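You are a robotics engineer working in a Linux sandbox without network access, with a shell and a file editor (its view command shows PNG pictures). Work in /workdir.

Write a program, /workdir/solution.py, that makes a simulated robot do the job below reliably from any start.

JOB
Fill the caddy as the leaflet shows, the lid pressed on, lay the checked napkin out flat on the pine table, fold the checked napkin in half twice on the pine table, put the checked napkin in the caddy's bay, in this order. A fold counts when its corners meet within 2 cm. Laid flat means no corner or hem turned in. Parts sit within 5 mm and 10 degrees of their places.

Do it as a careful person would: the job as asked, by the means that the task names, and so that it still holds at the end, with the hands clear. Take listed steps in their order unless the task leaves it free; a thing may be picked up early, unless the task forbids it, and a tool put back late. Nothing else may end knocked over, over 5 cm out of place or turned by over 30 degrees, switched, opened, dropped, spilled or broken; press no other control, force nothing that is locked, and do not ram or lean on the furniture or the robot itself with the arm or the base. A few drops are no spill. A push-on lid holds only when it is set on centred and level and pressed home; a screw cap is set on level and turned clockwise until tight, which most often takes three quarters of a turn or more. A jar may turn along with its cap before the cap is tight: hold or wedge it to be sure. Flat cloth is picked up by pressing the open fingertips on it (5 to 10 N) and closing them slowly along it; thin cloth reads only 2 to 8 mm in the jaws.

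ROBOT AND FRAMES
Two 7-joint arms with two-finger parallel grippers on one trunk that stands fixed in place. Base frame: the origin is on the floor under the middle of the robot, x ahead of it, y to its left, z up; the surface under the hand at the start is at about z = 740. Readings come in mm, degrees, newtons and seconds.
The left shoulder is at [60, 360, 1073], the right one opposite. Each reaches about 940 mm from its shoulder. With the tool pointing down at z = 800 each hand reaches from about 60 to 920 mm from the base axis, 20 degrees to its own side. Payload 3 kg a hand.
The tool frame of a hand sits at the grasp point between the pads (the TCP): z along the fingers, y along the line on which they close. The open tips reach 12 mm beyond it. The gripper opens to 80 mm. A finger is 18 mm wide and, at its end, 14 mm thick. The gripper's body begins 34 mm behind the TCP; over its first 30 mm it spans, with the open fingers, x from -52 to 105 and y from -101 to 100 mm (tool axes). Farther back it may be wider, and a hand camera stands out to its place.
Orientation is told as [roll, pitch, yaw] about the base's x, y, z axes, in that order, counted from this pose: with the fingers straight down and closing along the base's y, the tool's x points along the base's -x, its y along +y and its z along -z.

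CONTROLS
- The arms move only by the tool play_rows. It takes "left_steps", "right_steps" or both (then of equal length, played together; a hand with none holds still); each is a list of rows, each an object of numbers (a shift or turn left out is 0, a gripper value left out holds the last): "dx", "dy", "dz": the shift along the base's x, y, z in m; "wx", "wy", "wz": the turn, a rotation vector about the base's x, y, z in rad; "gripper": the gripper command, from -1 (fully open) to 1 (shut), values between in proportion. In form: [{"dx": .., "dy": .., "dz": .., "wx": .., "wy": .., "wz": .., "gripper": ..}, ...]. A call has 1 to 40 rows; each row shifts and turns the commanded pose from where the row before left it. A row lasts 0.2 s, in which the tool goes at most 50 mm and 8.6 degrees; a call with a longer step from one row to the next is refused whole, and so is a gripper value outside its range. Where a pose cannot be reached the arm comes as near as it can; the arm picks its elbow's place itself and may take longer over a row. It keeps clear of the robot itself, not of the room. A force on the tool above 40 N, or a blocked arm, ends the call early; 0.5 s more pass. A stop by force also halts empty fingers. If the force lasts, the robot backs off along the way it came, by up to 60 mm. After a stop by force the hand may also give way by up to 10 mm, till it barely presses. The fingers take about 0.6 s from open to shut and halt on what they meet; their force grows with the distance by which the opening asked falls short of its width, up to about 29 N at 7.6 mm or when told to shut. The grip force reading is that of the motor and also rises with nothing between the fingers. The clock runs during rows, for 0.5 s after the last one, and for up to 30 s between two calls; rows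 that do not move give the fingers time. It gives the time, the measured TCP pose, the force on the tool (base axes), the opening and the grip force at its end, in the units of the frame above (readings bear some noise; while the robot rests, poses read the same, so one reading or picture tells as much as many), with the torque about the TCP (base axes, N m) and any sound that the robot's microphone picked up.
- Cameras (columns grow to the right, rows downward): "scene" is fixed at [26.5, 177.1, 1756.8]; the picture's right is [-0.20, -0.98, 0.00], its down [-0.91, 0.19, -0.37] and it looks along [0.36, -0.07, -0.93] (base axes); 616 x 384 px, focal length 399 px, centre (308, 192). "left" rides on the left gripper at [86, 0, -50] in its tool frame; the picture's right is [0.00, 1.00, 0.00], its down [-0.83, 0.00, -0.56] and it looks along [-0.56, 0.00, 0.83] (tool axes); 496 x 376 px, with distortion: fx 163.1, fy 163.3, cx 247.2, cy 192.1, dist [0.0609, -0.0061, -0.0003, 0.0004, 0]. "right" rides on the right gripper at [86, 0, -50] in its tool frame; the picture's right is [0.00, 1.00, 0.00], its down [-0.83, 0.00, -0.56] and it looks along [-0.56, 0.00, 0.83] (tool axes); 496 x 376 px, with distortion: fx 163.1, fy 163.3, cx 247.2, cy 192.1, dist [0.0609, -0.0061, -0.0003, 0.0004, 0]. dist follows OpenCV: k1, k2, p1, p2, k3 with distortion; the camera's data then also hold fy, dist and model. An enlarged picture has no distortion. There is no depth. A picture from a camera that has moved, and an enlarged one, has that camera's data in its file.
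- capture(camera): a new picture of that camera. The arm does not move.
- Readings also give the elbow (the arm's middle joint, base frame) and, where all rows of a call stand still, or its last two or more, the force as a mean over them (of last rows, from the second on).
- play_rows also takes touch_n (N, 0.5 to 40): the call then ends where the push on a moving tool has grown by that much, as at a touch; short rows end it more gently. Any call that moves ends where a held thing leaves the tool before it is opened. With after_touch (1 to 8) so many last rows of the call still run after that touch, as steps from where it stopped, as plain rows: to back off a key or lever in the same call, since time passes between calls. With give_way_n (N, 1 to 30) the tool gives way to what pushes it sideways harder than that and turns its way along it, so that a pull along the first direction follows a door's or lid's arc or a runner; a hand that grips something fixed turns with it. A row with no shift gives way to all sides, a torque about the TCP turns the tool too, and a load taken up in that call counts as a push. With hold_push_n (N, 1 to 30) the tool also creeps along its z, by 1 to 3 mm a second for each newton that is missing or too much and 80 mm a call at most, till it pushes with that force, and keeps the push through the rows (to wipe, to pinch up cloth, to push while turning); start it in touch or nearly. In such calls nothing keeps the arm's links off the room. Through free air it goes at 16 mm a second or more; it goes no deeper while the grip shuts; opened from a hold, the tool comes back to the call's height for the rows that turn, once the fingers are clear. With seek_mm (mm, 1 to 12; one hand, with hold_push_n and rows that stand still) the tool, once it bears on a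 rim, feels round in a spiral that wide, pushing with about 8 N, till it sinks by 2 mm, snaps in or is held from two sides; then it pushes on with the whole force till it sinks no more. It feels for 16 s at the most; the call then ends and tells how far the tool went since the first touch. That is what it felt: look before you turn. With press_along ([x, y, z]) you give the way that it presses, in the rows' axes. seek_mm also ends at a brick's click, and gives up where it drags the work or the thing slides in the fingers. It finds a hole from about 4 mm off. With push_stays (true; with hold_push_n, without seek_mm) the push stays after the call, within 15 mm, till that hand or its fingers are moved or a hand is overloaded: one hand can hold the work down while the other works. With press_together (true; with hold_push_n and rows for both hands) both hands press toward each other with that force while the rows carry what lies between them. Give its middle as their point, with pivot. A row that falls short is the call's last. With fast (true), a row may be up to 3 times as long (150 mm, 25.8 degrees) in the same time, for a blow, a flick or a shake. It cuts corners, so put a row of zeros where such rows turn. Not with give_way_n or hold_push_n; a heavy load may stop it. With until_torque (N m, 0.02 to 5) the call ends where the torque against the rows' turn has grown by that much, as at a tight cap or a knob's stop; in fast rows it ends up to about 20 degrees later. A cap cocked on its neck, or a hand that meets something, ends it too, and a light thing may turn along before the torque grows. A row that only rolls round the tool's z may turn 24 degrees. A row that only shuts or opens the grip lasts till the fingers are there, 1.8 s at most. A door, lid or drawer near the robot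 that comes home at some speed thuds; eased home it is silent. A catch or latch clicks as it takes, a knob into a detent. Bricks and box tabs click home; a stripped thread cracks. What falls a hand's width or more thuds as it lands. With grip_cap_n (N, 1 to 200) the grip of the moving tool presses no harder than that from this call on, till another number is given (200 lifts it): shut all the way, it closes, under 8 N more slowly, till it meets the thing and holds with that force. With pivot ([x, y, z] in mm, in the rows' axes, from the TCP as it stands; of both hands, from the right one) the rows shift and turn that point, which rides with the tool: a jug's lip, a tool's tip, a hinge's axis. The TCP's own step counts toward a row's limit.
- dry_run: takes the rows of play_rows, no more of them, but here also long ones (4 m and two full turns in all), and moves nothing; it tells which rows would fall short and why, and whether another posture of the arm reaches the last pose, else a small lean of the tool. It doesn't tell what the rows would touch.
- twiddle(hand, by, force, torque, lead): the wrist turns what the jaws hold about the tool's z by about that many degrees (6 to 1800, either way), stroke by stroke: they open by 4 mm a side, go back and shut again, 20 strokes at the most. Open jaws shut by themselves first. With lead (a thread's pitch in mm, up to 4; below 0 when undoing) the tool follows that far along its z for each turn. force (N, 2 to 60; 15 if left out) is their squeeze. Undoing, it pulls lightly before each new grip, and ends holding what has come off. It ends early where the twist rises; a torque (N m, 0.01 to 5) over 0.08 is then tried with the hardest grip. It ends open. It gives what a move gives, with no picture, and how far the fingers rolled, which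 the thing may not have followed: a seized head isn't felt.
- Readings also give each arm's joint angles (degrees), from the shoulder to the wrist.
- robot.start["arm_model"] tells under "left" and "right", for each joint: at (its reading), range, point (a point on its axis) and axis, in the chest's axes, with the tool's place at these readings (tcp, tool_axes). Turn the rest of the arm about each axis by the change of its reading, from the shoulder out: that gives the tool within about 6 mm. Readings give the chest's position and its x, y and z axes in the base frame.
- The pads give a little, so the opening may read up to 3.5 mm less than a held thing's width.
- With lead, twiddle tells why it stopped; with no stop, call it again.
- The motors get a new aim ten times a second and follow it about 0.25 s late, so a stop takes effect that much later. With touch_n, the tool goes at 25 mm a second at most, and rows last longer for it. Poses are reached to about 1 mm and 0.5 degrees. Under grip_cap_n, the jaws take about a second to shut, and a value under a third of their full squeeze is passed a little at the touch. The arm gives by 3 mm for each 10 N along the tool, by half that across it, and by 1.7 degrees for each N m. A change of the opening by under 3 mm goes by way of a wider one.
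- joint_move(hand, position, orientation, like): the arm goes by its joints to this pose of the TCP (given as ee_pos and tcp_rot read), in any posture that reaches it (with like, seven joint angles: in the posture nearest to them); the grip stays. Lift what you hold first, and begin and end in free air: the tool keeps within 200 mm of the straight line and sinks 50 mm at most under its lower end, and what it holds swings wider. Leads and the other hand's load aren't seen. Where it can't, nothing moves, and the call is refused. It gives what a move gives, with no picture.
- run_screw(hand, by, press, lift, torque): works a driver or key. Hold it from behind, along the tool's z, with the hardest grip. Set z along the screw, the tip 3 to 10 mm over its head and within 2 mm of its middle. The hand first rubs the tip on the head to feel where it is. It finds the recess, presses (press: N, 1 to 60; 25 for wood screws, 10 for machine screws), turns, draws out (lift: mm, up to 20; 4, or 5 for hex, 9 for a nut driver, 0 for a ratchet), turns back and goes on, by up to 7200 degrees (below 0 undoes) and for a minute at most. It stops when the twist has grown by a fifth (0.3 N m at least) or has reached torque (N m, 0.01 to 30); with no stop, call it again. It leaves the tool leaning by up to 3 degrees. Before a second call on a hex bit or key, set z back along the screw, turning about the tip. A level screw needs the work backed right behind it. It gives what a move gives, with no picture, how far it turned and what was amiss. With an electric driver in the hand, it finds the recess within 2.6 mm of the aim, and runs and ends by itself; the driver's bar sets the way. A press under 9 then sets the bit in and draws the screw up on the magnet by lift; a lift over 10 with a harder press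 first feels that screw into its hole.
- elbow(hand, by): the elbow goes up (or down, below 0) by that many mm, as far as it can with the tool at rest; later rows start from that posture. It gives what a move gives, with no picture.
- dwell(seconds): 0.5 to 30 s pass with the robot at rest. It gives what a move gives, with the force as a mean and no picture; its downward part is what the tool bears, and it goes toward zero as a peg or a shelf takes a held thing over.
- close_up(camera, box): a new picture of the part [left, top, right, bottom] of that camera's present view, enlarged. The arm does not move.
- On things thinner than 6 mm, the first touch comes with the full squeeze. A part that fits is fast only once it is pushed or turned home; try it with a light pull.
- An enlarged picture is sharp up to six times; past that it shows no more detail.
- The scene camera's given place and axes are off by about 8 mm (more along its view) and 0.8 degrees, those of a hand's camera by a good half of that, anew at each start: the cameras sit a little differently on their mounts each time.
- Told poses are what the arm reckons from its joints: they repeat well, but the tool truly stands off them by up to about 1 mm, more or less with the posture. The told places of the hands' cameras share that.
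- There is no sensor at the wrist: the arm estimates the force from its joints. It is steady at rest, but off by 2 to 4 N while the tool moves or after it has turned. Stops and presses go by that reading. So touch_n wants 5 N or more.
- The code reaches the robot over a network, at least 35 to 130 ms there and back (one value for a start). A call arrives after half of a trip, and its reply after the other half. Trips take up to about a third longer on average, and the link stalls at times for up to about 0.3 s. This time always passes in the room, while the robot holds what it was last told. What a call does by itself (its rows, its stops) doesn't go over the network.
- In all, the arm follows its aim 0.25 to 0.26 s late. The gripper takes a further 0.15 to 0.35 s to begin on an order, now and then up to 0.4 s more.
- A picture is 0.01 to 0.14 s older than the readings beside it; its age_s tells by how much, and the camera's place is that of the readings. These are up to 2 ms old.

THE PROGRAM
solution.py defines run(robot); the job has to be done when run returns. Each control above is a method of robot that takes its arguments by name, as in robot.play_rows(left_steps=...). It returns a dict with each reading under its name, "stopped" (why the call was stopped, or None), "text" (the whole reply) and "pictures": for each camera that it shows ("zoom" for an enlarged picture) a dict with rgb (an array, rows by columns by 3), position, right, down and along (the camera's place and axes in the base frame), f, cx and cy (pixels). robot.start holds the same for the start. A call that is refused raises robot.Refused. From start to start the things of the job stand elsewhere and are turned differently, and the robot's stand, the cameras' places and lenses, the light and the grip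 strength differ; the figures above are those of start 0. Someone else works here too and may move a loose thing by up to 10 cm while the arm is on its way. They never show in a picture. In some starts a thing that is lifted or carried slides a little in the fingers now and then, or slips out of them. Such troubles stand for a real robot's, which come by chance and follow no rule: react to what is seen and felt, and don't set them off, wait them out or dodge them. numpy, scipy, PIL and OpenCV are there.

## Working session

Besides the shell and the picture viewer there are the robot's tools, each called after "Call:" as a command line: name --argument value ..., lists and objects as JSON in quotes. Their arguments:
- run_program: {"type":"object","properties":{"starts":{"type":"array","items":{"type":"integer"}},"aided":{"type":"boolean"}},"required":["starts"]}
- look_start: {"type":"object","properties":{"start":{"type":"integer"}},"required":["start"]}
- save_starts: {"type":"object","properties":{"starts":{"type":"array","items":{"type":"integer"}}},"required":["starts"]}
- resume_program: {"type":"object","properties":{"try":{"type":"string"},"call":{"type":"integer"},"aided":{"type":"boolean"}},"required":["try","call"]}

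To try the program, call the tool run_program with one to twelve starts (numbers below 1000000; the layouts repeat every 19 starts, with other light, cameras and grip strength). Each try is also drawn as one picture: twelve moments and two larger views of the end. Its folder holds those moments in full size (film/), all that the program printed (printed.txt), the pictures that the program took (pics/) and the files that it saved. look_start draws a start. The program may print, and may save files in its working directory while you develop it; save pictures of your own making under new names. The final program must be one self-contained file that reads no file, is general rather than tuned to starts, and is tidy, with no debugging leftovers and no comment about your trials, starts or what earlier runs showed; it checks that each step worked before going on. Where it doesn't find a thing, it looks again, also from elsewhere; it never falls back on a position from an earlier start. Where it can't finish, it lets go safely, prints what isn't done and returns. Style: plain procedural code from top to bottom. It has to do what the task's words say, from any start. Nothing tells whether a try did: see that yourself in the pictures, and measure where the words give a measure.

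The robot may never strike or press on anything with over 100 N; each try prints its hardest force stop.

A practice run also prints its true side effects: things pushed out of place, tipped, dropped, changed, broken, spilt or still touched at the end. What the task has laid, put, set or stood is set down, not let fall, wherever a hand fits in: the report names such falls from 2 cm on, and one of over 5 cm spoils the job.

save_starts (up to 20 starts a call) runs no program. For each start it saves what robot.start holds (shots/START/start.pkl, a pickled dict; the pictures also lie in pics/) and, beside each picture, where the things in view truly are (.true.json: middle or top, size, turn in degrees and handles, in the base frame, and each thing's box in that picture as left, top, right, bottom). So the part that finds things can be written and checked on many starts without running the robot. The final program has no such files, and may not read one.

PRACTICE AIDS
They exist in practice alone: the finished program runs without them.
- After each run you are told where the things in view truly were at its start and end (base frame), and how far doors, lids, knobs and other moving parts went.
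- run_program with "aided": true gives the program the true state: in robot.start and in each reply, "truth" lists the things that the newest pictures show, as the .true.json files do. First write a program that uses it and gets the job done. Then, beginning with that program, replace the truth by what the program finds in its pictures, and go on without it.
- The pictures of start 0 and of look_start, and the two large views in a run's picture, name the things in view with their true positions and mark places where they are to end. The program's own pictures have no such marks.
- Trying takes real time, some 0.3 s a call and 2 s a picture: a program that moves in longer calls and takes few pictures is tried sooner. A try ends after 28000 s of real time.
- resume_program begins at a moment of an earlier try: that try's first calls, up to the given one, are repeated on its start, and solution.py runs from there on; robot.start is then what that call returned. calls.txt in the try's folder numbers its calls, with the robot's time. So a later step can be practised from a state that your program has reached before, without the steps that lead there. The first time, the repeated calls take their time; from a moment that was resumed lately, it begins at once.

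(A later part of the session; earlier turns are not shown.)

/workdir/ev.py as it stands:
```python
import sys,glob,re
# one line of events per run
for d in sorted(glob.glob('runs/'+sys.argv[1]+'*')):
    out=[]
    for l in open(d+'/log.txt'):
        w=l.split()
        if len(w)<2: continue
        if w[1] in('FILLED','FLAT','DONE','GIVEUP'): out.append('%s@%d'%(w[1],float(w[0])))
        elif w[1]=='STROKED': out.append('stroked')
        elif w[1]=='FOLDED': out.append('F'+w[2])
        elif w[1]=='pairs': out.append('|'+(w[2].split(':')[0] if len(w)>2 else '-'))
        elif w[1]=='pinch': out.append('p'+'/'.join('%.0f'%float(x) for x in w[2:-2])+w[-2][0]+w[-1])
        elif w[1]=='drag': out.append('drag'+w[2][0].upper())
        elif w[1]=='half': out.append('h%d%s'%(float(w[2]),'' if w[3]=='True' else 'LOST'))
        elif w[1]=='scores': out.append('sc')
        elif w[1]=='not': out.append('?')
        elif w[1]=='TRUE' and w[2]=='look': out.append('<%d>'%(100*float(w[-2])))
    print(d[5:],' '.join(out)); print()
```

```bash
cd /workdir && python3 ev.py 066 && python3 fo.py 066 && python3 fs.py 066
```

```text
066_start152 FILLED@191 <33> <33> |79n p2/2e299 h146 <95> sc <97> sc FLAT@284 p2/2f328 <49> F1 <50> p3/8f302 <25> F2 <26> stroked <26> p2f550 <49> |9n p8/2f394 h141 <53> |17n p2/2e334 h145 <71> |61f p2/2f584 h153 <94> sc <94> sc |107f p2/2f610 h147 <97> sc <98> sc FLAT@740 p2/2f315 <51> F1 <51> stroked <51> <51> p4/8f298 <26> F2 <26> stroked GIVEUP@972

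066_start153 GIVEUP@400

066_start155 FILLED@191 ? <37> <37> |39n dragR <34> |22n dragL <41> |44n p0/2e321 <39> |14n p2/2e310 h134 <86> |122f p0/0f630 <85> |117f p0/2f622 <85> |99f p2/2f620 h147 <96> sc <97> sc FLAT@446 p1/2f350 <50> F1 <50> p3/3f304 <25> F2 <26> p4f460 DONE@626

066_start156 FILLED@256 <36> <36> |71n p2/2f414 h146 <95> sc <97> sc FLAT@333 p2/2f340 <51> F1 <50> p3/2f305 <25> F2 <25> stroked <25> p6f552 <35> |39n p2/2f415 h132 <90> sc |123f p0/2f652 <90> sc |121f p0/2f649 <90> sc |117f p2/2f647 h149 <95> sc <96> sc FLAT@700 p0/34f317 <94> <94> p2f608 GIVEUP@771

066_start157 FILLED@172 <37> <37> |30n p2/8e384 h135 <83> |67f p2/1f587 h142 <87> |109f dragR <63> |31n p3/2e331 h149 <84> |102f dragR <66> |36f p2e356 <37> |47n p3/2e385 h158 <42> |27f p1/2f544 h154 <96> sc <97> sc |54f <69> |46n p2/2f468 h141 <88> sc |78f p2/2f660 h144 <98> sc <98> sc FLAT@684 p2/2f343 <50> F1 <50> p8/10f331 <25> F2 <25> stroked GIVEUP@853

066_start160 FILLED@210 <35> <35> |61n p2/0f398 <35> |56n p2/2f399 h139 <90> sc |110f p2/2f624 h149 <97> sc <97> sc FLAT@356 p2/2f340 <50> F1 <51> p4/3f301 <25> F2 <26> p4f473 p2f687 <31> |23f dragR <32> |51f p2/9f462 h156 <50> |50f p2/2f543 h153 <95> sc <95> sc FLAT@713 p2/2f339 <49> F1 <50> p4/10f303 <25> F2 <25> stroked <25> GIVEUP@907

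066_start162 FILLED@247 <33> <33> |30n p2/2f408 h128 <90> sc |119f p2/0f636 <89> sc |80f p2/2f715 h147 <94> sc <96> sc FLAT@392 p2/2f343 <50> F1 <49> p2/6f340 <26> F2 <26> stroked <26> p2f606 <37> |39n p2/2e365 h157 <60> |60f p0/0f417 <61> |62f p0/0f418 <61> |60f p0/0f418 <61> |62f p0/0f419 <61> |63f dragL GIVEUP@782

066_start164 FILLED@178 <32> <32> |24n dragR <35> |27n p2/7f479 h106LOST <23> |40f dragR <34> |77f p2/2f643 h146 <95> sc <96> sc FLAT@323 p2/2f345 <50> F1 <50> p3/2f328 <25> F2 <25> p5f507 DONE@501

066_start166 FILLED@185 <22> <22> |22n dragR <24> |22n p2/3f400 h154 <66> |108f dragR <62> |20n p2/2e343 h156 <78> |97f p2/2f601 h157 <97> sc FLAT@377 p2/2f321 <50> F1 <50> p4/2f340 <25> F2 <25> stroked <25> p3f586 <27> |3n dragR <27> |28n dragR <27> |28n p3/2e342 h156 <64> |106f dragR <59> |115f p2/0f507 <57> |115f p2/2f504 h151 GIVEUP@761

066_start167 FILLED@183 <34> <34> |77n dragR <31> |79n dragR <30> |52n p2/2f333 h147 <95> sc <97> sc FLAT@301 p2/2f338 <50> F1 <50> p3/2f302 <26> F2 <26> stroked <26> <26> <26> <26> p3f457 p2f732 <24> |55f dragR <24> |73f p2/2f434 h157 <42> |120f p0/2f535 <39> |49f p0/2f528 <38> |38f p0/2f521 <36> |40f p0/2f519 <36> |43f p0/2f514 <35> |41f p3e346 GIVEUP@798

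066_start168 FILLED@182 <32> <32> |68n p2/2f412 h143 <93> sc <95> sc |120f p0/2f710 <95> sc |108f p2/2f633 h147 <97> sc <97> sc FLAT@345 p2/2f316 <50> F1 <51> p3/2f326 <25> F2 <25> p3f528 DONE@529

066_start169 FILLED@195 <38> <38> |29n p2/2e313 h130 <86> |81f p2/3f660 h145 <89> sc |78f p2/2f612 h155 <97> sc <97> |60f p2/2f391 h143 <91> sc |54f p2/2f605 h150 <90> sc |75f p2/2f637 h150 <96> sc <98> sc |68f p2e368 <40> |23n p2/2e376 h151 <47> |80f p2/2f545 h131 <88> sc |63f p2/2f666 h156 <97> sc GIVEUP@773


066/152 F1 1.6 1.9 flat 328 y0=174 la L [-17,5,30] R [-16,10,35] | lo L [-7,8,0] R [14,3,4] | 
066/152 F2 2.8 8.4 flat 302 y0=175 la N [-29,17,32] [-32,-7,24] F [6,4] | lo N [-10,12,8] [-13,-9,16] F [7,4] | 
066/152 F1 1.9 1.9 flat 315 y0=189 la L [-20,-13,27] R [-20,4,24] | lo L [-2,-1,0] R [11,5,11] | 
066/152 F2 4.0 7.8 flat 298 y0=181 la N [-25,6,32] [-25,16,17] F [-2,-2] | lo N [7,-1,11] [-3,15,14] F [-4,-4] | 
066/155 F1 1.1 1.7 flat 350 y0=66 la L [-16,5,9] R [-17,13,33] | lo L [-6,3,-3] R [0,11,2] | 
066/155 F2 3.2 2.8 flat 304 y0=72 la N [-27,5,31] [-32,-1,17] F [-2,-6] | lo N [8,3,0] [4,1,10] F [-1,-8] | 
066/156 F1 1.7 1.7 flat 340 y0=109 la L [-18,2,37] R [-16,14,31] | lo L [-5,11,4] R [14,8,0] | 
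066/156 F2 2.6 2.0 flat 305 y0=108 la N [-28,1,22] [-101,128,2] F [7,2] | lo N [-3,0,14] [-103,129,2] F [8,1] | 
066/157 F1 2.0 1.7 flat 343 y0=125 la L [-18,4,21] R [-18,8,15] | lo L [6,3,12] R [5,8,6] | 
066/157 F2 7.8 9.6 flat 331 y0=135 la N [-22,6,39] [-136,82,8] F [1,-5] | lo N [0,2,5] [-129,84,8] F [1,-5] | 
066/160 F1 2.0 2.0 flat 340 y0=103 la L [-18,4,34] R [-22,11,37] | lo L [-3,1,4] R [2,3,0] | 
066/160 F2 3.5 3.1 flat 301 y0=119 la N [-32,5,23] [-32,10,21] F [0,3] | lo N [-2,5,15] [-9,12,15] F [0,3] | 
066/160 F1 2.0 2.0 flat 339 y0=132 la L [-23,9,6] R [-17,11,28] | lo L [-14,-6,1] R [11,6,-1] | 
066/160 F2 3.9 9.8 flat 303 y0=126 la N [-28,19,15] [-18,2,13] F [6,-14] | lo N [7,12,10] [5,-3,13] F [11,-17] | 
066/162 F1 1.8 2.0 flat 343 y0=-18 la L [-26,-6,24] R [-17,8,22] | lo L [-3,-3,11] R [10,4,11] | 
066/162 F2 2.2 5.7 flat 340 y0=19 la N [-36,1,31] [-176,114,6] F [-4,3] | lo N [9,2,8] [-131,149,10] F [2,6] | 
066/164 F1 1.7 2.0 flat 345 y0=144 la L [-17,0,34] R [-19,6,25] | lo L [-4,2,0] R [-19,6,20] | 
066/164 F2 3.1 2.0 flat 328 y0=167 la N [-28,26,45] [-30,6,32] F [2,3] | lo N [5,20,0] [-2,-3,6] F [2,3] | 
066/166 F1 1.7 1.7 flat 321 y0=124 la L [-20,-13,36] R [-20,-5,26] | lo L [3,-5,1] R [5,-9,1] | 
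066/166 F2 3.6 1.8 flat 340 y0=126 la N [-24,8,43] [-135,89,2] F [-7,-3] | lo N [0,6,3] [-105,103,2] F [-7,-2] | 
066/167 F1 1.6 1.9 flat 338 y0=151 la L [-15,-2,36] R [-19,11,26] | lo L [-6,8,6] R [16,12,8] | 
066/167 F2 3.4 2.3 flat 302 y0=134 la N [-22,-12,45] [-30,7,20] F [6,7] | lo N [9,-12,2] [1,9,14] F [6,6] | 
066/168 F1 1.7 1.7 flat 316 y0=28 la L [-16,6,32] R [-13,8,37] | lo L [-4,7,1] R [3,6,2] | 
066/168 F2 2.9 2.3 flat 326 y0=18 la N [-22,2,48] [-31,6,24] F [5,3] | lo N [9,1,2] [3,3,13] F [5,5] | == 066_start152 191.6:FILLED 284.0:FLAT 740.8:FLAT 972.0:GIVEUP
      320.0 pinch 1.6 1.9 flat 328
   328.1 landed 2-1:[-16,10,35] 3-0:[-17,5,30] | 
   341.7 look 2-1:[14,3,4] 3-0:[-7,8,0] | [323,159,320,161] [2,1,6,1] 5.56 0.5 weave 0.81
   364.8 look 2-1:[4,-14,3] 3-0:[6,6,0] | [163,322,159,325] [1,0,0,6] 5.63 0.51 weave 0.84      407.2 pinch 2.8 8.4 flat 302
   417.1 landed max 47 [[12,-4,-14],[-14,14,18],[-17,-10,10],[18,0,-14]] | 
   430.1 look max 25 [[2,-3,-6],[-4,11,2],[-8,-10,10],[10,1,-6]] | [158,159,164,160] [3,1,5,7] 7.42 0.25 weave 0.54
   454.0 look max 24 [[-2,0,-6],[5,5,3],[-9,-9,9],[6,4,-6]] | [161,163,168,156] [1,2,13,6] 12.53 0.25 weave 0.79
   459.0 bay max 24 [[-2,0,-6],[5,5,3],[-9,-9,9],[6,4,-6]] | 
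   461.3 look max 24 [[-2,0,-6],[5,5,3],[-9,-9,9],[6,4,-6]] |       480.7 pinch 2.2 flat 550
   495.0 look 2-0:[42,-21,0] 3-0:[60,-38,0] 3-2:[18,-17,0] |       783.8 pinch 1.9 1.9 flat 315
   791.7 landed 2-1:[20,13,-27] 3-0:[20,-4,-24] | 
   804.7 look 2-1:[2,1,0] 3-0:[-11,-5,-11] | [333,160,325,162] [2,5,5,2] 5.37 0.52 weave 0.89
   827.5 look 2-1:[1,-2,1] 3-0:[-11,-5,-11] | [333,160,325,163] [2,5,3,3] 4.63 0.52 weave 0.88
   850.1 look 2-1:[-1,-2,1] 3-0:[-5,13,-10] | [166,331,161,331] [3,2,3,4] 4.38 0.53 weave 0.8
   880.0 look 2-1:[-1,-2,1] 3-0:[-5,13,-10] | [165,332,162,331] [4,2,4,4] 4.17 0.53 weave 0.82      921.4 pinch 4.0 7.8 flat 298
   929.3 landed max 42 [[-12,0,20],[14,-4,-13],[12,-6,-11],[-12,10,5]] | 
   942.5 look max 21 [[6,-4,5],[1,-2,-8],[-3,-6,-5],[-4,12,8]] | [161,164,160,161] [4,3,3,3] 3.99 0.25 weave 0.58
   966.0 look max 22 [[3,-6,4],[-1,-2,-8],[-7,-4,-5],[4,12,8]] | [161,162,160,160] [6,2,1,4] 6.19 0.25 weave 0.29
   972.0 bay max 22 [[3,-6,4],[-1,-2,-8],[-7,-4,-5],[4,12,8]] | 
== 066_start153 400.5:GIVEUP

== 066_start155 191.8:FILLED 446.7:FLAT 626.2:DONE
      482.7 pinch 1.1 1.7 flat 350
   490.4 landed 2-1:[17,-13,-33] 3-0:[16,-5,-9] | 
   504.0 look 2-1:[0,-11,-2] 3-0:[6,-3,3] | [326,159,322,159] [4,2,1,2] 4.34 0.51 weave 0.88
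   524.3 look 2-1:[-10,-1,-2] 3-0:[-1,-6,2] | [159,324,159,325] [2,2,1,2] 2.54 0.51 weave 0.89      559.6 pinch 3.2 2.8 flat 304
   568.1 landed max 42 [[16,2,-13],[-12,4,19],[-17,-2,5],[14,-4,-11]] | 
   580.8 look max 12 [[-3,3,-2],[5,2,-2],[1,0,8],[-4,-5,-2]] | [162,162,160,162] [1,0,2,5] 5.37 0.25 weave 0.85
   605.6 look max 12 [[-2,-3,-2],[-2,6,-2],[0,2,8],[4,-4,-2]] | [163,160,161,160] [2,2,4,0] 4.68 0.25 weave 0.89      616.8 pinch 4.2 flat 460
   626.2 bay max 14 [[-1,0,-5],[-3,5,-1],[0,-3,9],[4,-1,-4]] | [163,163,163,157] [7,4,2,1] 6.83 0.25 weave 0.71
== 066_start156 256.2:FILLED 333.2:FLAT 700.8:FLAT 771.9:GIVEUP
      362.0 pinch 1.7 1.7 flat 340
   369.6 landed 2-1:[-16,14,31] 3-0:[-18,2,37] | 
   382.0 look 2-1:[14,8,0] 3-0:[-5,11,4] | [322,160,326,163] [0,5,1,6] 6.05 0.51 weave 0.87
   402.1 look 2-1:[9,-16,0] 3-0:[10,5,5] | [167,319,158,331] [7,0,1,2] 7.24 0.52 weave 0.87      447.0 pinch 2.6 2.0 flat 305
   456.1 landed 2-0:[-25,2,24] 3-0:[7,2,4] 3-2:[32,0,-20] | 
   467.8 look 2-0:[1,0,15] 3-0:[8,1,2] 3-2:[7,1,-13] | [160,163,159,160] [2,1,3,6] 6.33 0.25 weave 0.0
   489.9 look 2-0:[2,0,15] 3-0:[8,1,2] 3-2:[6,1,-13] | [160,163,159,159] [1,1,3,5] 5.33 0.25 weave 0.02
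   495.9 bay 2-0:[2,0,15] 3-0:[8,1,2] 3-2:[6,1,-13] | 
   497.9 look 2-0:[2,0,15] 3-0:[8,1,2] 3-2:[6,1,-13] |       517.3 pinch 6.3 flat 552
   530.3 look 2-1:[-82,48,9] |       729.4 pinch 0.0 33.7 flat 317
   739.2 look  | [312,312,317,327] [1,10,4,2] 10.24 0.98 weave 0.03
   744.2 bay  | 
   747.4 look  |       760.8 pinch 1.7 flat 608
== 066_start157 172.5:FILLED 684.0:FLAT 853.1:GIVEUP
      723.1 pinch 2.0 1.7 flat 343
   731.4 landed 2-1:[-18,4,21] 3-0:[-18,8,15] | 
   743.5 look 2-1:[6,3,12] 3-0:[5,8,6] | [325,158,325,159] [5,4,1,4] 6.09 0.51 weave 0.86
   765.2 look 2-1:[4,-6,13] 3-0:[10,-4,6] | [161,321,161,329] [5,3,0,2] 5.32 0.51 weave 0.84      804.3 pinch 7.8 9.6 flat 331
   813.4 landed 2-1:[1,-5,13] 3-1:[-22,4,46] 3-2:[-23,9,33] | 
   825.5 look 2-1:[1,-5,12] 3-1:[1,0,11] 3-2:[0,5,-1] | [161,160,159,159] [2,3,0,1] 2.78 0.25 weave 0.01
   848.7 look 2-1:[1,-6,10] 3-1:[2,0,9] 3-2:[1,6,-1] | [161,160,158,160] [2,3,2,1] 2.79 0.25 weave 0.02
   853.1 bay 2-1:[1,-6,10] 3-1:[2,0,9] 3-2:[1,6,-1] | 
== 066_start160 210.2:FILLED 356.5:FLAT 713.2:FLAT 907.8:GIVEUP
      396.6 pinch 2.0 2.0 flat 340
   405.6 landed 2-1:[22,-11,-37] 3-0:[18,-4,-34] | 
   419.1 look 2-1:[-2,-3,0] 3-0:[3,-1,-4] | [328,160,325,160] [3,3,1,5] 4.57 0.51 weave 0.91
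   442.2 look 2-1:[-4,2,-1] 3-0:[1,-3,-4] | [161,323,159,325] [4,2,2,2] 4.36 0.51 weave 0.91      481.2 pinch 3.5 3.1 flat 301
   490.0 landed max 41 [[16,-2,-9],[-16,2,12],[-16,6,10],[16,-6,-13]] | 
   503.1 look max 23 [[3,-3,-6],[1,1,8],[-6,8,8],[3,-6,-10]] | [161,160,159,160] [0,2,2,5] 5.2 0.25 weave 0.9
   527.5 look max 24 [[3,3,-6],[-1,0,8],[-8,-6,8],[7,3,-9]] | [161,159,162,160] [2,4,6,1] 6.18 0.25 weave 0.85      540.9 pinch 3.9 flat 473
   550.6 bay max 23 [[2,5,-6],[-2,0,6],[-6,-11,6],[6,6,-6]] | 
   554.7 bay max 23 [[2,5,-6],[-2,0,6],[-6,-11,6],[6,6,-6]] |       570.2 pinch 1.6 flat 687
   585.3 look 3-1:[32,59,5] 3-2:[90,-30,1] |       745.1 pinch 2.0 2.0 flat 339
   753.2 landed 2-1:[23,-9,-6] 3-0:[17,-11,-28] | 
   766.2 look 2-1:[14,6,-1] 3-0:[-11,-6,1] | [331,157,318,162] [1,5,3,6] 5.75 0.5 weave 0.78
   789.2 look 2-1:[6,-14,0] 3-0:[-7,12,1] | [161,324,155,323] [7,1,2,3] 7.28 0.5 weave 0.74      832.5 pinch 3.9 9.8 flat 303
   841.4 landed max 42 [[-6,-3,6],[8,2,-8],[14,-12,-6],[-16,14,8]] | 
   853.8 look max 22 [[2,-6,7],[-9,6,-7],[2,-11,-5],[4,10,4]] | [161,159,160,159] [4,2,4,6] 6.06 0.25 weave 0.21
   877.6 look max 22 [[0,-6,8],[-8,9,-6],[-2,-10,-4],[10,7,3]] | [161,160,162,155] [4,1,1,5] 5.31 0.25 weave 0.45
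   902.2 look max 22 [[6,2,8],[-6,-10,-6],[10,0,-4],[-10,8,2]] | [161,164,157,159] [1,2,5,1] 5.31 0.25 weave 0.33
   907.8 bay max 22 [[6,2,8],[-6,-10,-6],[10,0,-4],[-10,8,2]] | 
== 066_start162 247.8:FILLED 392.5:FLAT 782.6:GIVEUP
      429.7 pinch 1.8 2.0 flat 343
   437.0 landed 1-0:[-26,-6,24] 3-2:[17,-8,-22] | 
   449.3 look 1-0:[-3,-3,11] 3-2:[-10,-4,-11] | [325,161,323,161] [1,5,2,1] 5.22 0.51 weave 0.89
   469.3 look 1-0:[-3,2,11] 3-2:[-5,10,-11] | [165,317,159,326] [3,0,1,4] 4.37 0.51 weave 0.87      522.1 pinch 2.2 5.7 flat 340
   530.3 landed 1-0:[-4,3,11] 2-0:[-38,3,37] 2-1:[-34,0,26] | 
   541.7 look 1-0:[2,6,10] 2-0:[10,5,13] 2-1:[8,-1,3] | [160,161,161,165] [6,1,3,2] 6.41 0.26 weave 0.02
   565.0 look 1-0:[3,3,9] 2-0:[12,5,10] 2-1:[9,2,1] | [162,163,156,164] [6,2,2,2] 5.91 0.25 weave 0.09
   570.1 bay 1-0:[3,3,9] 2-0:[12,5,10] 2-1:[9,2,1] | 
   572.7 look 1-0:[3,3,9] 2-0:[12,5,10] 2-1:[9,2,1] |       587.1 pinch 1.8 flat 606
   600.8 look  | 
== 066_start164 178.2:FILLED 323.3:FLAT 501.2:DONE
      357.7 pinch 1.7 2.0 flat 345
   365.2 landed 1-0:[17,0,-34] 3-2:[-19,6,25] | 
   377.3 look 1-0:[4,-2,0] 3-2:[-19,6,20] | [328,161,322,159] [3,2,3,4] 4.05 0.51 weave 0.8
   395.9 look 1-0:[-2,-4,0] 3-2:[5,20,20] | [163,326,160,327] [5,1,1,4] 5.13 0.51 weave 0.83      437.5 pinch 3.1 2.0 flat 328
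   444.9 landed max 59 [[16,-7,-19],[14,-10,-19],[-16,-2,13],[-14,18,26]] | 
   458.1 look max 25 [[0,-3,-2],[-2,-6,-2],[-3,-8,4],[4,16,-2]] | [163,162,159,157] [2,1,4,4] 4.35 0.25 weave 0.84
   481.2 look max 26 [[3,0,-2],[6,-2,-2],[8,-2,4],[-17,4,-2]] | [162,161,159,163] [1,6,4,2] 5.82 0.25 weave 0.87      492.0 pinch 4.8 flat 507
   501.2 bay max 25 [[0,2,-6],[4,4,-6],[6,-6,16],[-11,0,-4]] | [158,163,162,158] [8,3,6,3] 7.71 0.25 weave 0.77
== 066_start166 185.9:FILLED 377.7:FLAT 761.9:GIVEUP
      413.5 pinch 1.7 1.7 flat 321
   421.4 landed 2-1:[20,5,-26] 3-0:[20,13,-36] | 
   435.1 look 2-1:[-5,9,-1] 3-0:[-3,5,-1] | [326,162,329,158] [3,0,5,5] 5.21 0.51 weave 0.9
   458.5 look 2-1:[9,3,-1] 3-0:[6,3,0] | [160,321,162,329] [4,2,1,5] 4.98 0.51 weave 0.89      500.4 pinch 3.6 1.8 flat 340
   510.2 landed 1-0:[-21,10,43] 3-0:[7,3,0] 3-1:[28,-7,-43] | 
   522.6 look 1-0:[3,7,3] 3-0:[7,2,0] 3-1:[4,-5,-3] | [162,158,156,159] [4,2,1,3] 4.37 0.25 weave 0.04
   547.7 look 1-0:[3,7,3] 3-0:[7,2,0] 3-1:[4,-5,-3] | [161,159,156,158] [5,2,1,2] 4.58 0.25 weave 0.03
   552.6 bay 1-0:[3,7,3] 3-0:[7,2,0] 3-1:[4,-5,-3] | 
   554.9 look 1-0:[3,7,3] 3-0:[7,2,0] 3-1:[4,-5,-3] |       574.1 pinch 2.6 flat 586
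   587.9 look 1-0:[5,15,-5] 3-2:[-38,-44,-36] | 
== 066_start167 183.7:FILLED 301.0:FLAT 798.4:GIVEUP
      334.1 pinch 1.6 1.9 flat 338
   342.4 landed 2-1:[-19,11,26] 3-0:[-15,-2,36] | 
   355.7 look 2-1:[16,12,8] 3-0:[-6,8,6] | [325,161,325,163] [0,5,3,6] 6.02 0.51 weave 0.87
   377.6 look 2-1:[13,-16,8] 3-0:[6,7,5] | [167,318,159,333] [8,1,2,5] 7.96 0.52 weave 0.79      412.2 pinch 3.4 2.3 flat 302
   421.0 landed max 52 [[10,-2,-19],[-17,9,4],[-9,-11,29],[16,5,-14]] | 
   433.2 look max 25 [[-6,-2,-5],[-2,10,10],[6,-11,-2],[0,4,-4]] | [160,162,165,160] [1,1,9,2] 9.08 0.25 weave 0.39
   455.6 look max 23 [[-6,-2,-4],[2,9,10],[6,-11,-2],[0,4,-4]] | [161,164,165,160] [2,1,4,3] 4.5 0.26 weave 0.51
   465.7 look max 23 [[-6,-2,-4],[2,9,10],[6,-11,-2],[0,4,-4]] | 
   473.0 look max 23 [[-6,-2,-4],[2,9,10],[6,-11,-2],[0,4,-4]] | 
   480.2 look max 23 [[-6,-2,-4],[2,9,10],[6,-11,-2],[0,4,-4]] | 
   487.5 look max 23 [[-6,-2,-4],[2,9,10],[6,-11,-2],[0,4,-4]] | [161,164,165,160] [2,2,4,4] 4.49 0.26 weave 0.52      499.8 pinch 3.0 flat 457
   511.0 bay max 37 [[-14,14,-3],[6,-16,9],[14,-10,-2],[-6,12,-3]] | 
   516.0 bay max 37 [[-14,14,-3],[6,-16,9],[14,-10,-2],[-6,12,-3]] |       531.0 pinch 1.9 flat 732
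   546.4 look 2-1:[-6,-14,-14] 3-0:[-6,7,0] | 
== 066_start168 182.8:FILLED 345.9:FLAT 529.2:DONE
      380.9 pinch 1.7 1.7 flat 316
   388.7 landed 2-1:[13,-8,-37] 3-0:[16,-6,-32] | 
   400.5 look 2-1:[-3,-6,-2] 3-0:[4,-7,-1] | [327,159,329,160] [3,2,1,4] 4.11 0.51 weave 0.9
   421.3 look 2-1:[-6,3,-2] 3-0:[-7,-5,-1] | [160,321,158,333] [4,1,0,3] 4.1 0.51 weave 0.86      463.8 pinch 2.9 2.3 flat 326
   471.4 landed max 54 [[16,-1,-18],[-9,0,30],[-18,4,6],[11,-4,-19]] | 
   483.0 look max 16 [[-1,1,-4],[6,0,-2],[0,2,10],[-6,-4,-4]] | [162,163,158,162] [1,2,3,3] 2.72 0.25 weave 0.89
   507.9 look max 16 [[-1,0,-4],[0,6,-2],[-2,0,10],[3,-6,-4]] | [165,158,163,161] [1,4,2,0] 3.69 0.26 weave 0.91      519.5 pinch 2.9 flat 528
   529.2 bay max 17 [[1,1,-5],[-4,4,2],[-2,-3,9],[5,-1,-7]] | [160,161,165,158] [5,2,4,0] 4.84 0.25 weave 0.85
== 066_start169 195.7:FILLED 773.4:GIVEUP
```

```bash
cd /workdir && cat f/10_base.py f/20_motion.py f/30_cam.py | head -420
```

```text
"""Fill the supper caddy, then spread the checked napkin, fold it twice and lay it in the caddy's bay."""
import itertools

import cv2
import numpy as np
from scipy.optimize import least_squares
from scipy.spatial.transform import Rotation

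# Lengths are in mm and angles in degrees, in the base frame.
TABLE = 740.0
UP = np.array([0.0, 0.0, 1.0])
FINGERS_DOWN = np.diag([-1.0, 1.0, -1.0])
CAMERA_ON_TOOL = np.array([86.0, 0.0, -50.0])
SHOULDER = {'left': np.array([60.0, 360.0]), 'right': np.array([60.0, -360.0])}
HANDS = ('left', 'right')
SIDE = {'left': 1, 'right': -1}

# What the program has learnt so far: the last reading, the cameras' mounts, the caddy's place and so on.
state = {}


# ---------------------------------------------------------------- geometry

def unit(v):
    return np.asarray(v, float) / np.linalg.norm(v)


def heading(v):
    return float(np.degrees(np.arctan2(v[1], v[0])))


def toward(angle):
    return np.array([np.cos(np.radians(angle)), np.sin(np.radians(angle))])


def wrap(angle, period=360.0):
    return (angle + period / 2) % period - period / 2


def off_points(points, point):
    return np.linalg.norm(points - point, axis=-1)


def at_height(points, z):
    points = np.asarray(points, float)[..., :2]
    return np.concatenate([points, np.broadcast_to(z, points.shape[:-1])[..., None]], -1)


def turn(axis, angle):
    return Rotation.from_rotvec(unit(axis) * np.radians(angle)).as_matrix()


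def tool(yaw=0.0, pitch=0.0, roll=0.0):
    return Rotation.from_euler('xyz', [roll, pitch, yaw], degrees=True).as_matrix() @ FINGERS_DOWN


# ---------------------------------------------------------------- moving

class GiveUp(Exception):
    """A step of the job cannot be finished."""


def call(control, **arguments):
    reply = getattr(state['robot'], control)(**arguments)
    if 'left_ee_pos' in reply:
        state['reading'] = reply
    note(control, reply)  #D
    return reply


def try_call(control, **arguments):
    """Like call, but gives None if the robot refuses."""
    try:
        return call(control, **arguments)
    except state['robot'].Refused:
        log('   refused', control, __import__('sys').exc_info()[1])  #D
        return None


def position(hand):
    return np.array(state['reading'][hand + '_ee_pos'], float)


def orientation(hand):
    return tool(*state['reading'][hand + '_tcp_rot'][::-1])


def opening(hand):
    return state['reading'][hand + '_finger_gap']


def bearing(hand, point):
    """The direction from the hand's shoulder to a point: the yaw at which its wrist is at ease there."""
    return heading(np.asarray(point)[:2] - SHOULDER[hand])


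def row(shift=(0, 0, 0), spin=(0, 0, 0), gap=None):
    values = dict(zip(('dx', 'dy', 'dz', 'wx', 'wy', 'wz'), map(float, [*np.divide(shift, 1000), *spin])))
    return values if gap is None else dict(values, gripper=float(np.clip(1 - gap / 40, -1, 1)))


def rows_through(legs, step, spin):
    """Rows for each hand. A leg maps hands to (place, orientation, gap); what is left out or None stays."""
    hands = sorted({hand for leg in legs for hand in leg})
    poses = {hand: (position(hand), orientation(hand)) for hand in hands}
    rows = {hand: [] for hand in hands}
    for leg in legs:
        changes = {}
        for hand in hands:
            place, turned, gap = (*leg.get(hand, ()), None, None, None)[:3]
            place = poses[hand][0] if place is None else np.asarray(place, float)
            turned = poses[hand][1] if turned is None else turned
            changes[hand] = (place - poses[hand][0], Rotation.from_matrix(turned @ poses[hand][1].T).as_rotvec(), gap)
            poses[hand] = (place, turned)
        count = max(max(np.linalg.norm(shift) / step, np.degrees(np.linalg.norm(twist)) / spin)
                    for shift, twist, _ in changes.values())
        count = max(1, int(np.ceil(count)))
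        for hand, (shift, twist, gap) in changes.items():
            rows[hand] += [row(shift / count, twist / count, gap)] * count
    return rows, poses


def go(legs, step=45.0, spin=8.4, **options):
    """Move through the legs; tells whether the hands arrived."""
    rows, poses = rows_through(legs, step, spin)
    for first in range(0, max(map(len, rows.values())), 40):
        if call('play_rows', **{hand + '_steps': rows[hand][first:first + 40] for hand in rows}, **options)['stopped']:
            return False
    return all(np.linalg.norm(position(hand) - place) < 8 and np.trace(turned @ orientation(hand).T) > 2.99
               for hand, (place, turned) in poses.items())


def move(hand, place=None, turned=None, gap=None, **options):
    return go([{hand: (place, turned, gap)}], **options)


def in_reach(legs):
    """Whether a dry run gets through these legs."""
    rows, _ = rows_through(legs, 400.0, 60.0)
    reply = try_call('dry_run', **{hand + '_steps': steps for hand, steps in rows.items()})
    return reply is not None and not any('fall short' in key for key in reply)


def wrist_roll(hand, point, turned):
    """How far the wrist is rolled from the middle of its range."""
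    return wrap(heading(turned[:, 1]) - 90 - bearing(hand, point) + 45 * SIDE[hand])


def reach_strain(hand, place, turned):
    """How far the wrist would be from where the arm holds it with ease; 0 well within reach."""
    wrist = place - 210 * turned[:, 2]
    stretch = np.linalg.norm(wrist - at_height(SHOULDER[hand], 1073.0))
    other = np.linalg.norm(wrist[:2] - SHOULDER[hand] * [1, -1])
    return max(0, 330 - stretch, stretch - 770, 250 - other) + 3 * max(0, abs(wrist_roll(hand, wrist, turned)) - 135)


def way_to(hand, place, turned, gap=None, clear=TABLE + 110):
    """Legs to a pose: up to a clear height, across with the wrist turning the way that it can, and down."""
    here, now = position(hand), orientation(hand)
    legs = [{hand: (at_height(here, clear),)}] if here[2] < clear - 5 else []
    start, end = at_height(here, max(here[2], clear)), at_height(place, max(place[2], clear))
    yaws = [wrist_roll(hand, point, axes) + bearing(hand, point) - 45 * SIDE[hand] for point, axes in ((here, now), (place, turned))]
    if abs(yaws[1] - yaws[0]) > 120:
        legs.append({hand: ((start + end) / 2, tool(np.mean(yaws)))})
    legs.append({hand: (end, turned, gap)})
    return legs + ([{hand: (place,)}] if end[2] > place[2] else [])


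def set_gap(hands, gap):
    call('play_rows', **{hand + '_steps': [row(gap=gap), row()] for hand in hands})


def raise_elbow(hand):
    """Bring the elbow back up if it has drifted to one side."""
    wrist = position(hand) - 210 * orientation(hand)[:, 2]
    if abs((state['reading'][hand + '_elbow'][:2] - SHOULDER[hand]) @ toward(bearing(hand, wrist) + 90)) > 90:
        log('   elbow', hand, np.array(state['reading'][hand + '_joint angles']).round(), state['reading'][hand + '_elbow'])  #D
        try_call('elbow', hand=hand, by=400)


def travel(hand, place, turned, gap=None, clear=TABLE + 110):
    """Bring the hand to a pose in free air, by its joints where the straight way fails; tells whether it is there."""
    if not go(way_to(hand, place, turned, gap, clear)):
        move(hand, at_height(position(hand), max(position(hand)[2], clear + 100)))
        easy = [-SIDE[hand] * bearing(hand, place), 10, 0, 115, 0, 55, SIDE[hand] * wrist_roll(hand, place, turned) - 45]
        log('   joint move', hand, place)  #D
        if not (try_call('joint_move', hand=hand, position=list(at_height(place, max(place[2], clear + 100))), like=easy,
                        orientation=list(Rotation.from_matrix(turned @ FINGERS_DOWN).as_euler('xyz', degrees=True)))
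                and move(hand, place, turned, gap)):
            return False
    raise_elbow(hand)
    return True


def persist(legs, **options):
    """Like go, but goes on to the last leg where the arm has fallen short of it without meeting anything."""
    arrived = go(legs, **options)
    for _ in range(3):
        if not arrived and not state['reading']['stopped']:
            arrived = go(legs[-1:], **options)
    return arrived


def park(hand):
    place = np.array([400.0, 540.0 * SIDE[hand], 1050.0])
    if np.linalg.norm(position(hand) - place) > 20:
        travel(hand, place, tool(10 * SIDE[hand]), 80, clear=TABLE + 160)


def make_room_for(hand):
    park('left' if hand == 'right' else 'right')


# ---------------------------------------------------------------- pictures

def as_view(picture, hand):
    """A picture as logarithms of its colours, with the camera's told place."""
    colour = np.log(cv2.GaussianBlur(picture['rgb'].astype(np.float32), (0, 0), 0.7) + 8)
    return {'hand': hand, 'colour': colour, 'focus': picture['f'], 'centre': np.array([picture['cx'], picture['cy']]),
            'told': (np.array(picture['position'], float),
                     np.array([picture['right'], picture['down'], picture['along']], float)),
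            'rgb': picture['rgb'],  #D
            }


def camera_pose(view, mount=None):
    """The camera's place and axes, corrected by how it sits on its mount (a shift and a turn)."""
    mount = state['mount'][view['hand']] if mount is None else mount
    place, axes = view['told']
    return place + mount[:3] @ axes, Rotation.from_rotvec(mount[3:], degrees=True).as_matrix() @ axes


def project(view, points):
    place, axes = camera_pose(view)
    local = (np.asarray(points, float) - place) @ axes.T
    return view['centre'] + view['focus'] * local[..., :2] / np.maximum(local[..., 2:], 1.0)


def rays(view, pixels, mount=None):
    place, axes = camera_pose(view, mount)
    return place, at_height((pixels - view['centre']) / view['focus'], 1.0) @ axes


def on_plane(view, pixels, z, mount=None):
    place, way = rays(view, pixels, mount)
    return place + way * ((z - place[2]) / way[..., 2])[..., None]


def sample(view, pixels, image=None):
    """The picture's values at these pixels, and which of the pixels lie inside it."""
    image = view['colour'] if image is None else image
    grid = (pixels - 0.5).astype(np.float32).reshape(pixels.shape[0], -1, 2)
    values = cv2.remap(image, grid, None, cv2.INTER_LINEAR, borderMode=cv2.BORDER_REPLICATE)
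    inside = (pixels > 1).all(-1) & (pixels[..., 0] < image.shape[1] - 1) & (pixels[..., 1] < image.shape[0] - 1)
    return values.reshape(pixels.shape[:-1] + image.shape[2:]), inside


def floor_grid(low, high, cell):
    """Points of a map whose rows run along x and whose columns run along y."""
    return np.stack(np.meshgrid(np.arange(low[0], high[0], cell), np.arange(low[1], high[1], cell), indexing='ij'), -1)


def tints(colour):
    """How much redder than green, and how much greener than blue."""
    return colour[..., 0] - colour[..., 1], colour[..., 1] - colour[..., 2]


def ramp(value, low, high):
    """0 at low, 1 at high, and in proportion between them."""
    return np.clip((value - low) / (high - low), 0, 1)


def likeness(colour, hand):
    """How grey, red, yellow and butter-pale a colour is, each from 0 to 1, judged against the table's wood."""
    glare = ramp(colour[..., :2].min(-1), 5.49, 5.54) * ramp(colour[..., 1] - state['wood'][hand][1], 0.08, 0.16)
    colour = colour - state['wood'][hand]
    red, yellow = tints(colour)
    like = {'grey': ramp(yellow, -0.12, -0.2) * ramp(red, 0.1, 0.0), 'red': ramp(red, 0.25, 0.5),
            'yellow': ramp(yellow - 1.3 * red, 0.1, 0.2) * ramp(yellow, -0.3, -0.2)}
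    washed_out = ramp(red, -0.05, -0.12) * ramp(colour[..., 1], -0.15, 0.05)
    return like | {'pale': np.maximum(like['yellow'], washed_out) * ramp(yellow, 0.5, 0.3), 'glare': glare}


def find_edges(view, points, normals, reach, weights=(1.0, 0.0, 0.0)):
    """Pixels of the clearest colour step within reach of each point, along its normal, and the steps' heights."""
    offsets = np.arange(-reach - 1.5, reach + 1.6, 0.25)
    pixels = project(view, points[:, None] + normals[:, None] * offsets[:, None])
    colour, inside = sample(view, pixels)
    channels = np.stack([np.exp(colour).mean(-1) / np.exp(colour).mean((1, 2))[:, None], *tints(colour)], -1)
    step = np.linalg.norm((channels[:, 8:] - channels[:, :-8]) * weights, axis=-1)
    best = np.argmax(step * (1 - 0.5 * (offsets[4:-4] / (reach + 1)) ** 2), 1)
    index = np.arange(len(points))
    sound = inside.all(1) & (best > 0) & (best < step.shape[1] - 1)
    return pixels[index, best + 4], step[index, best] * sound


def wide_view(hand):
    """All that the hand's camera sees clear of the fingers."""
    return as_view(call('close_up', camera=hand, box=[80, 0, 416, 240])['pictures']['zoom'], hand)


def close_view(hand, point, radius):
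    """An enlarged picture of a ball round the point."""
    focus, centre = state['lens'][hand]
    turned = orientation(hand)
    right, down, along = (turned @ np.array([[0, 1, 0], [-0.83, 0, -0.56], [-0.56, 0, 0.83]]).T).T
    way = point - position(hand) - turned @ CAMERA_ON_TOOL
    depth = max(way @ along, 30.0)
    size = np.array([248.0, 188.0])
    half = size * np.clip(1.15 * focus * radius * np.linalg.norm(way) / depth ** 2 / 188, 0.17, 0.72)
    middle = np.clip(centre + focus * np.array([way @ right, way @ down]) / depth,
                     half, 2 * size - half)
    box = [int(value) for value in (*(middle - half), *(middle + half))]
    return as_view(call('close_up', camera=hand, box=box)['pictures']['zoom'], hand)


def viewpoint(hand, point, yaw, distance, slant):
    """A pose, in reach if there is one, from which the camera sees the point slanting so far from straight down."""
    poses = []
    for swing in (0, 15, -15, 30, -30):
        eye = point + distance * (np.cos(np.radians(slant)) * UP - np.sin(np.radians(slant)) * at_height(toward(yaw + swing), 0))
        for pitch in np.array([0, 10, -10, 20]) + 25 - slant:
            turned = tool(yaw + swing, pitch)
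            place = eye - turned @ CAMERA_ON_TOOL
            poses.append((reach_strain(hand, place, turned) + 0.01 * len(poses), place, turned))
    return min(poses, key=lambda pose: pose[0])[1:]
```

```bash
cd /workdir && cat f/70_cloth_vis.py
```

```text
# ---------------------------------------------------------------- finding the napkin

NAPKIN = 320.0
CHECK = NAPKIN / 14
CLOTH_TOP = TABLE + 1.5


def disc(radius):
    return cv2.getStructuringElement(cv2.MORPH_ELLIPSE, (2 * radius + 1, 2 * radius + 1))


def napkin_map(view, middle, half, raised=0.0, in_bay=False):
    """The napkin as seen from above, in cells of 1 mm, or None: its mask, its outline and how red it is."""
    low = np.round(middle[:2]) - half
    grid = floor_grid(low, low + 2 * half, 1.0)
    pixels = project(view, at_height(grid, CLOTH_TOP + raised))
    colour, seen = sample(view, pixels)
    for z in (TABLE + 30,) if in_bay else (TABLE, TABLE + 30, TABLE + 70):
        local = to_frame(on_plane(view, pixels, z), state['caddy'])
        if in_bay:
            seen &= np.abs(local - BAY).max(-1) < 125
        else:
            seen &= (np.abs(local) - CADDY_HALF).max(-1) > 2 if z < TABLE + 50 else np.abs(local - WELLS['chili'][:2]).max(-1) > 22
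    red, yellow = tints(colour)
    checks = cv2.morphologyEx((seen & (red - yellow > 0.45)).astype(np.uint8), cv2.MORPH_OPEN, disc(1))
    around = seen & (cv2.dilate(checks, disc(22)) == 0) & (cv2.dilate(checks, disc(50)) > 0)
    within = (cv2.morphologyEx(checks, cv2.MORPH_CLOSE, disc(10)) > 0) & (cv2.dilate(checks, disc(2)) == 0)
    if within.sum() < 60 or around.sum() < 300:
        return None
    pale = yellow < (np.median(yellow[around]) + np.median(yellow[within])) / 2
    mask = seen & (pale | (red - yellow > 0.3)) & (cv2.dilate(checks, disc(24)) > 0)
    mask = cv2.morphologyEx(cv2.morphologyEx(mask.astype(np.uint8), cv2.MORPH_CLOSE, disc(1)), cv2.MORPH_OPEN, disc(2))
    outline = max(cv2.findContours(mask, cv2.RETR_EXTERNAL, cv2.CHAIN_APPROX_NONE)[0], key=cv2.contourArea)
    mask = cv2.drawContours(np.zeros_like(mask), [outline], -1, 1, -1)
    free = cv2.erode(seen.astype(np.uint8), disc(3), borderValue=0)[outline[:, 0, 1], outline[:, 0, 0]] > 0
    return {'low': low, 'mask': mask.astype(np.float32), 'outline': outline[:, 0, ::-1] + low, 'free': free, 'redness': red,
            'middle': grid[mask > 0].mean(0), 'share': cv2.contourArea(outline) / NAPKIN ** 2}


def map_values(cloth, layer, points):
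    cells = (points - cloth['low'])[..., ::-1].astype(np.float32)
    return cv2.remap(cloth[layer], cells.reshape(len(cells), -1, 2), None, cv2.INTER_LINEAR).reshape(points.shape[:-1])


def corner_scores(cloth, frames):
    """How much each frame (x, y, turn of the diagonal, skew, two stretches) looks like a true corner, from 0 to 1.

    A true corner has two straight hems, and checks that begin at them. Also tells whether they begin with a red
    stripe, going along the clockwise hem and along the other."""
    ways = [frames[:, 4 + k, None] * toward(frames[:, 2] + side * (45 + frames[:, 3])).T for k, side in enumerate((-1, 1))]

    def values(layer, spots):
        return map_values(cloth, layer, frames[:, None, :2] + spots[:, :1] * ways[0][:, None] + spots[:, 1:] * ways[1][:, None])

    squares = floor_grid((0, 0), (4, 4), 1).reshape(-1, 2)
    squares = np.repeat(squares[squares.sum(1) < 5], 4, 0)
    redness = values('redness', (squares + np.resize([[0.25, 0.25], [0.25, 0.75], [0.75, 0.25], [0.75, 0.75]], squares.shape)) * CHECK / 2)
    redness = (redness - redness.mean(1, keepdims=True)) / (redness.std(1, keepdims=True) + 0.02)
    stripes = np.array([[0, 0], [0, 1], [1, 0], [1, 1]])
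    dyed = ((squares + stripes[:, None]) % 2).sum(-1)
    pattern = np.array([0.0, 0.2, 1.0])[dyed]
    pattern = (pattern - pattern.mean(1, keepdims=True)) / pattern.std(1, keepdims=True)
    match = redness @ pattern.T / len(squares)
    along = np.arange(3.0, 40.0, 3.0)
    hem = lambda off: np.concatenate([np.c_[along, 0 * along + off], np.c_[0 * along + off, along]])
    edges = (values('mask', hem(2.5)) - values('mask', hem(-2.5))).reshape(len(frames), 2, -1).mean(2)
    return np.maximum(match.max(1), 0) * np.sqrt(np.maximum(edges, 0).prod(1)), stripes[match.argmax(1)]


def fit_corner(cloth, tip, inward):
    random = np.random.default_rng(1)
    mean, spread = np.array([*tip, inward, 0, 1, 1]), np.array([4, 4, 8, 4, 0.05, 0.05])
    for _ in range(9):
        frames = mean + spread * random.normal(size=(250, 6))
        scores, _ = corner_scores(cloth, frames)
        scores -= 0.0005 * frames[:, 3] ** 2 + 2 * ((frames[:, 4:] - 1) ** 2).sum(1)
        best = frames[np.argsort(-scores)[:20]]
        mean, spread = best.mean(0), 0.3 * spread + 0.8 * best.std(0)
    score, dyed = corner_scores(cloth, mean[None])
    return {'tip': mean[:2], 'inward': mean[2], 'score': score[0], 'dyed': dyed[0], 'frame': mean}


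def outline_corners(cloth):
    """The outline's sharp bends, each fitted as a corner, the truest first."""
    points, arm = cloth['outline'].astype(float), 22
    ahead, behind = np.roll(points, -arm, 0) - points, np.roll(points, arm, 0) - points
    ahead, behind = (way / np.maximum(np.linalg.norm(way, axis=1, keepdims=True), 1) for way in (ahead, behind))
    inward = ahead + behind
    sharp = (ahead * behind).sum(1) - 2 * (map_values(cloth, 'mask', (points + 6 * inward)[:, None])[:, 0] < 0.5)
    corners = []
    while sharp.max() > -0.72 and len(corners) < 12:
        best = np.argmax(sharp)
        corners.append(fit_corner(cloth, points[best] - 2 * unit(inward[best]), heading(inward[best])))
        sharp[np.linalg.norm(points - points[best], axis=1) < 22] = -2
    return sorted(corners, key=lambda corner: -corner['score'])


def four_sides(cloth):
    """Corners of the straight-sided figure that the outline follows: near right, near left, far left, far right."""
    points = cloth['outline'].astype(np.float32)
    centre, _, angle = cv2.minAreaRect(points)
    local = (points - centre) @ np.array([toward(wrap(angle, 90)), toward(wrap(angle, 90) + 90)]).T
    local /= np.abs(local).max(0)
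    lines = []
    for axis, sign in ((1, -1), (0, -1), (1, 1), (0, 1)):
        side = points[sign * local[:, axis] > 1.15 * np.abs(local[:, 1 - axis])]
        dx, dy, x, y = cv2.fitLine(side if len(side) > 1 else points, cv2.DIST_L1, 0, 0.01, 0.01).ravel()
        lines.append([-dy, dx, dx * y - dy * x])
    lines = np.array(lines, float)
    return np.array([np.linalg.lstsq(lines[[k, k - 3], :2], lines[[k, k - 3], 2], rcond=None)[0] for k in range(4)])


def side_lengths(corners):
    """Near, left, far and right."""
    return np.linalg.norm(corners - np.roll(corners, -1, 0), axis=1)


def off_outline(cloth, points):
    """How far each of these points is from the cloth's outline."""
    return np.linalg.norm(np.asarray(points)[:, None] - cloth['outline'], axis=-1).min(1)


def unevenness(cloth, corners):
    """How far the outline strays from the straight sides between these corners."""
    return off_outline(cloth, np.linspace(corners, np.roll(corners, -1, 0), 30).reshape(-1, 2)).max()


def weave_evenness(cloth, corners):
    """How evenly the checks run between these corners: near 1 on one smooth layer, near 0 where a flap lies on top."""
    width, length = side_lengths(corners).reshape(2, 2).mean(0)
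    shares = floor_grid((14, 14), (max(length, 60) - 14, max(width, 60) - 14), 1.0) / (length, width)
    near, far = (corners[right] + shares[..., 1:] * (corners[left] - corners[right]) for right, left in ((0, 1), (3, 2)))
    redness = map_values(cloth, 'redness', near + shares[..., :1] * (far - near))
    least = 1.0
    for steps in np.indices(redness.shape):
        waves = [cv2.blur((redness - redness.mean()) * wave(2 * np.pi * steps / CHECK), (23, 23)) for wave in (np.cos, np.sin)]
        strength = np.hypot(*waves)[11:-11, 11:-11]
        least = min(least, strength.min() / (np.median(strength) + 1e-6))
    return least
```

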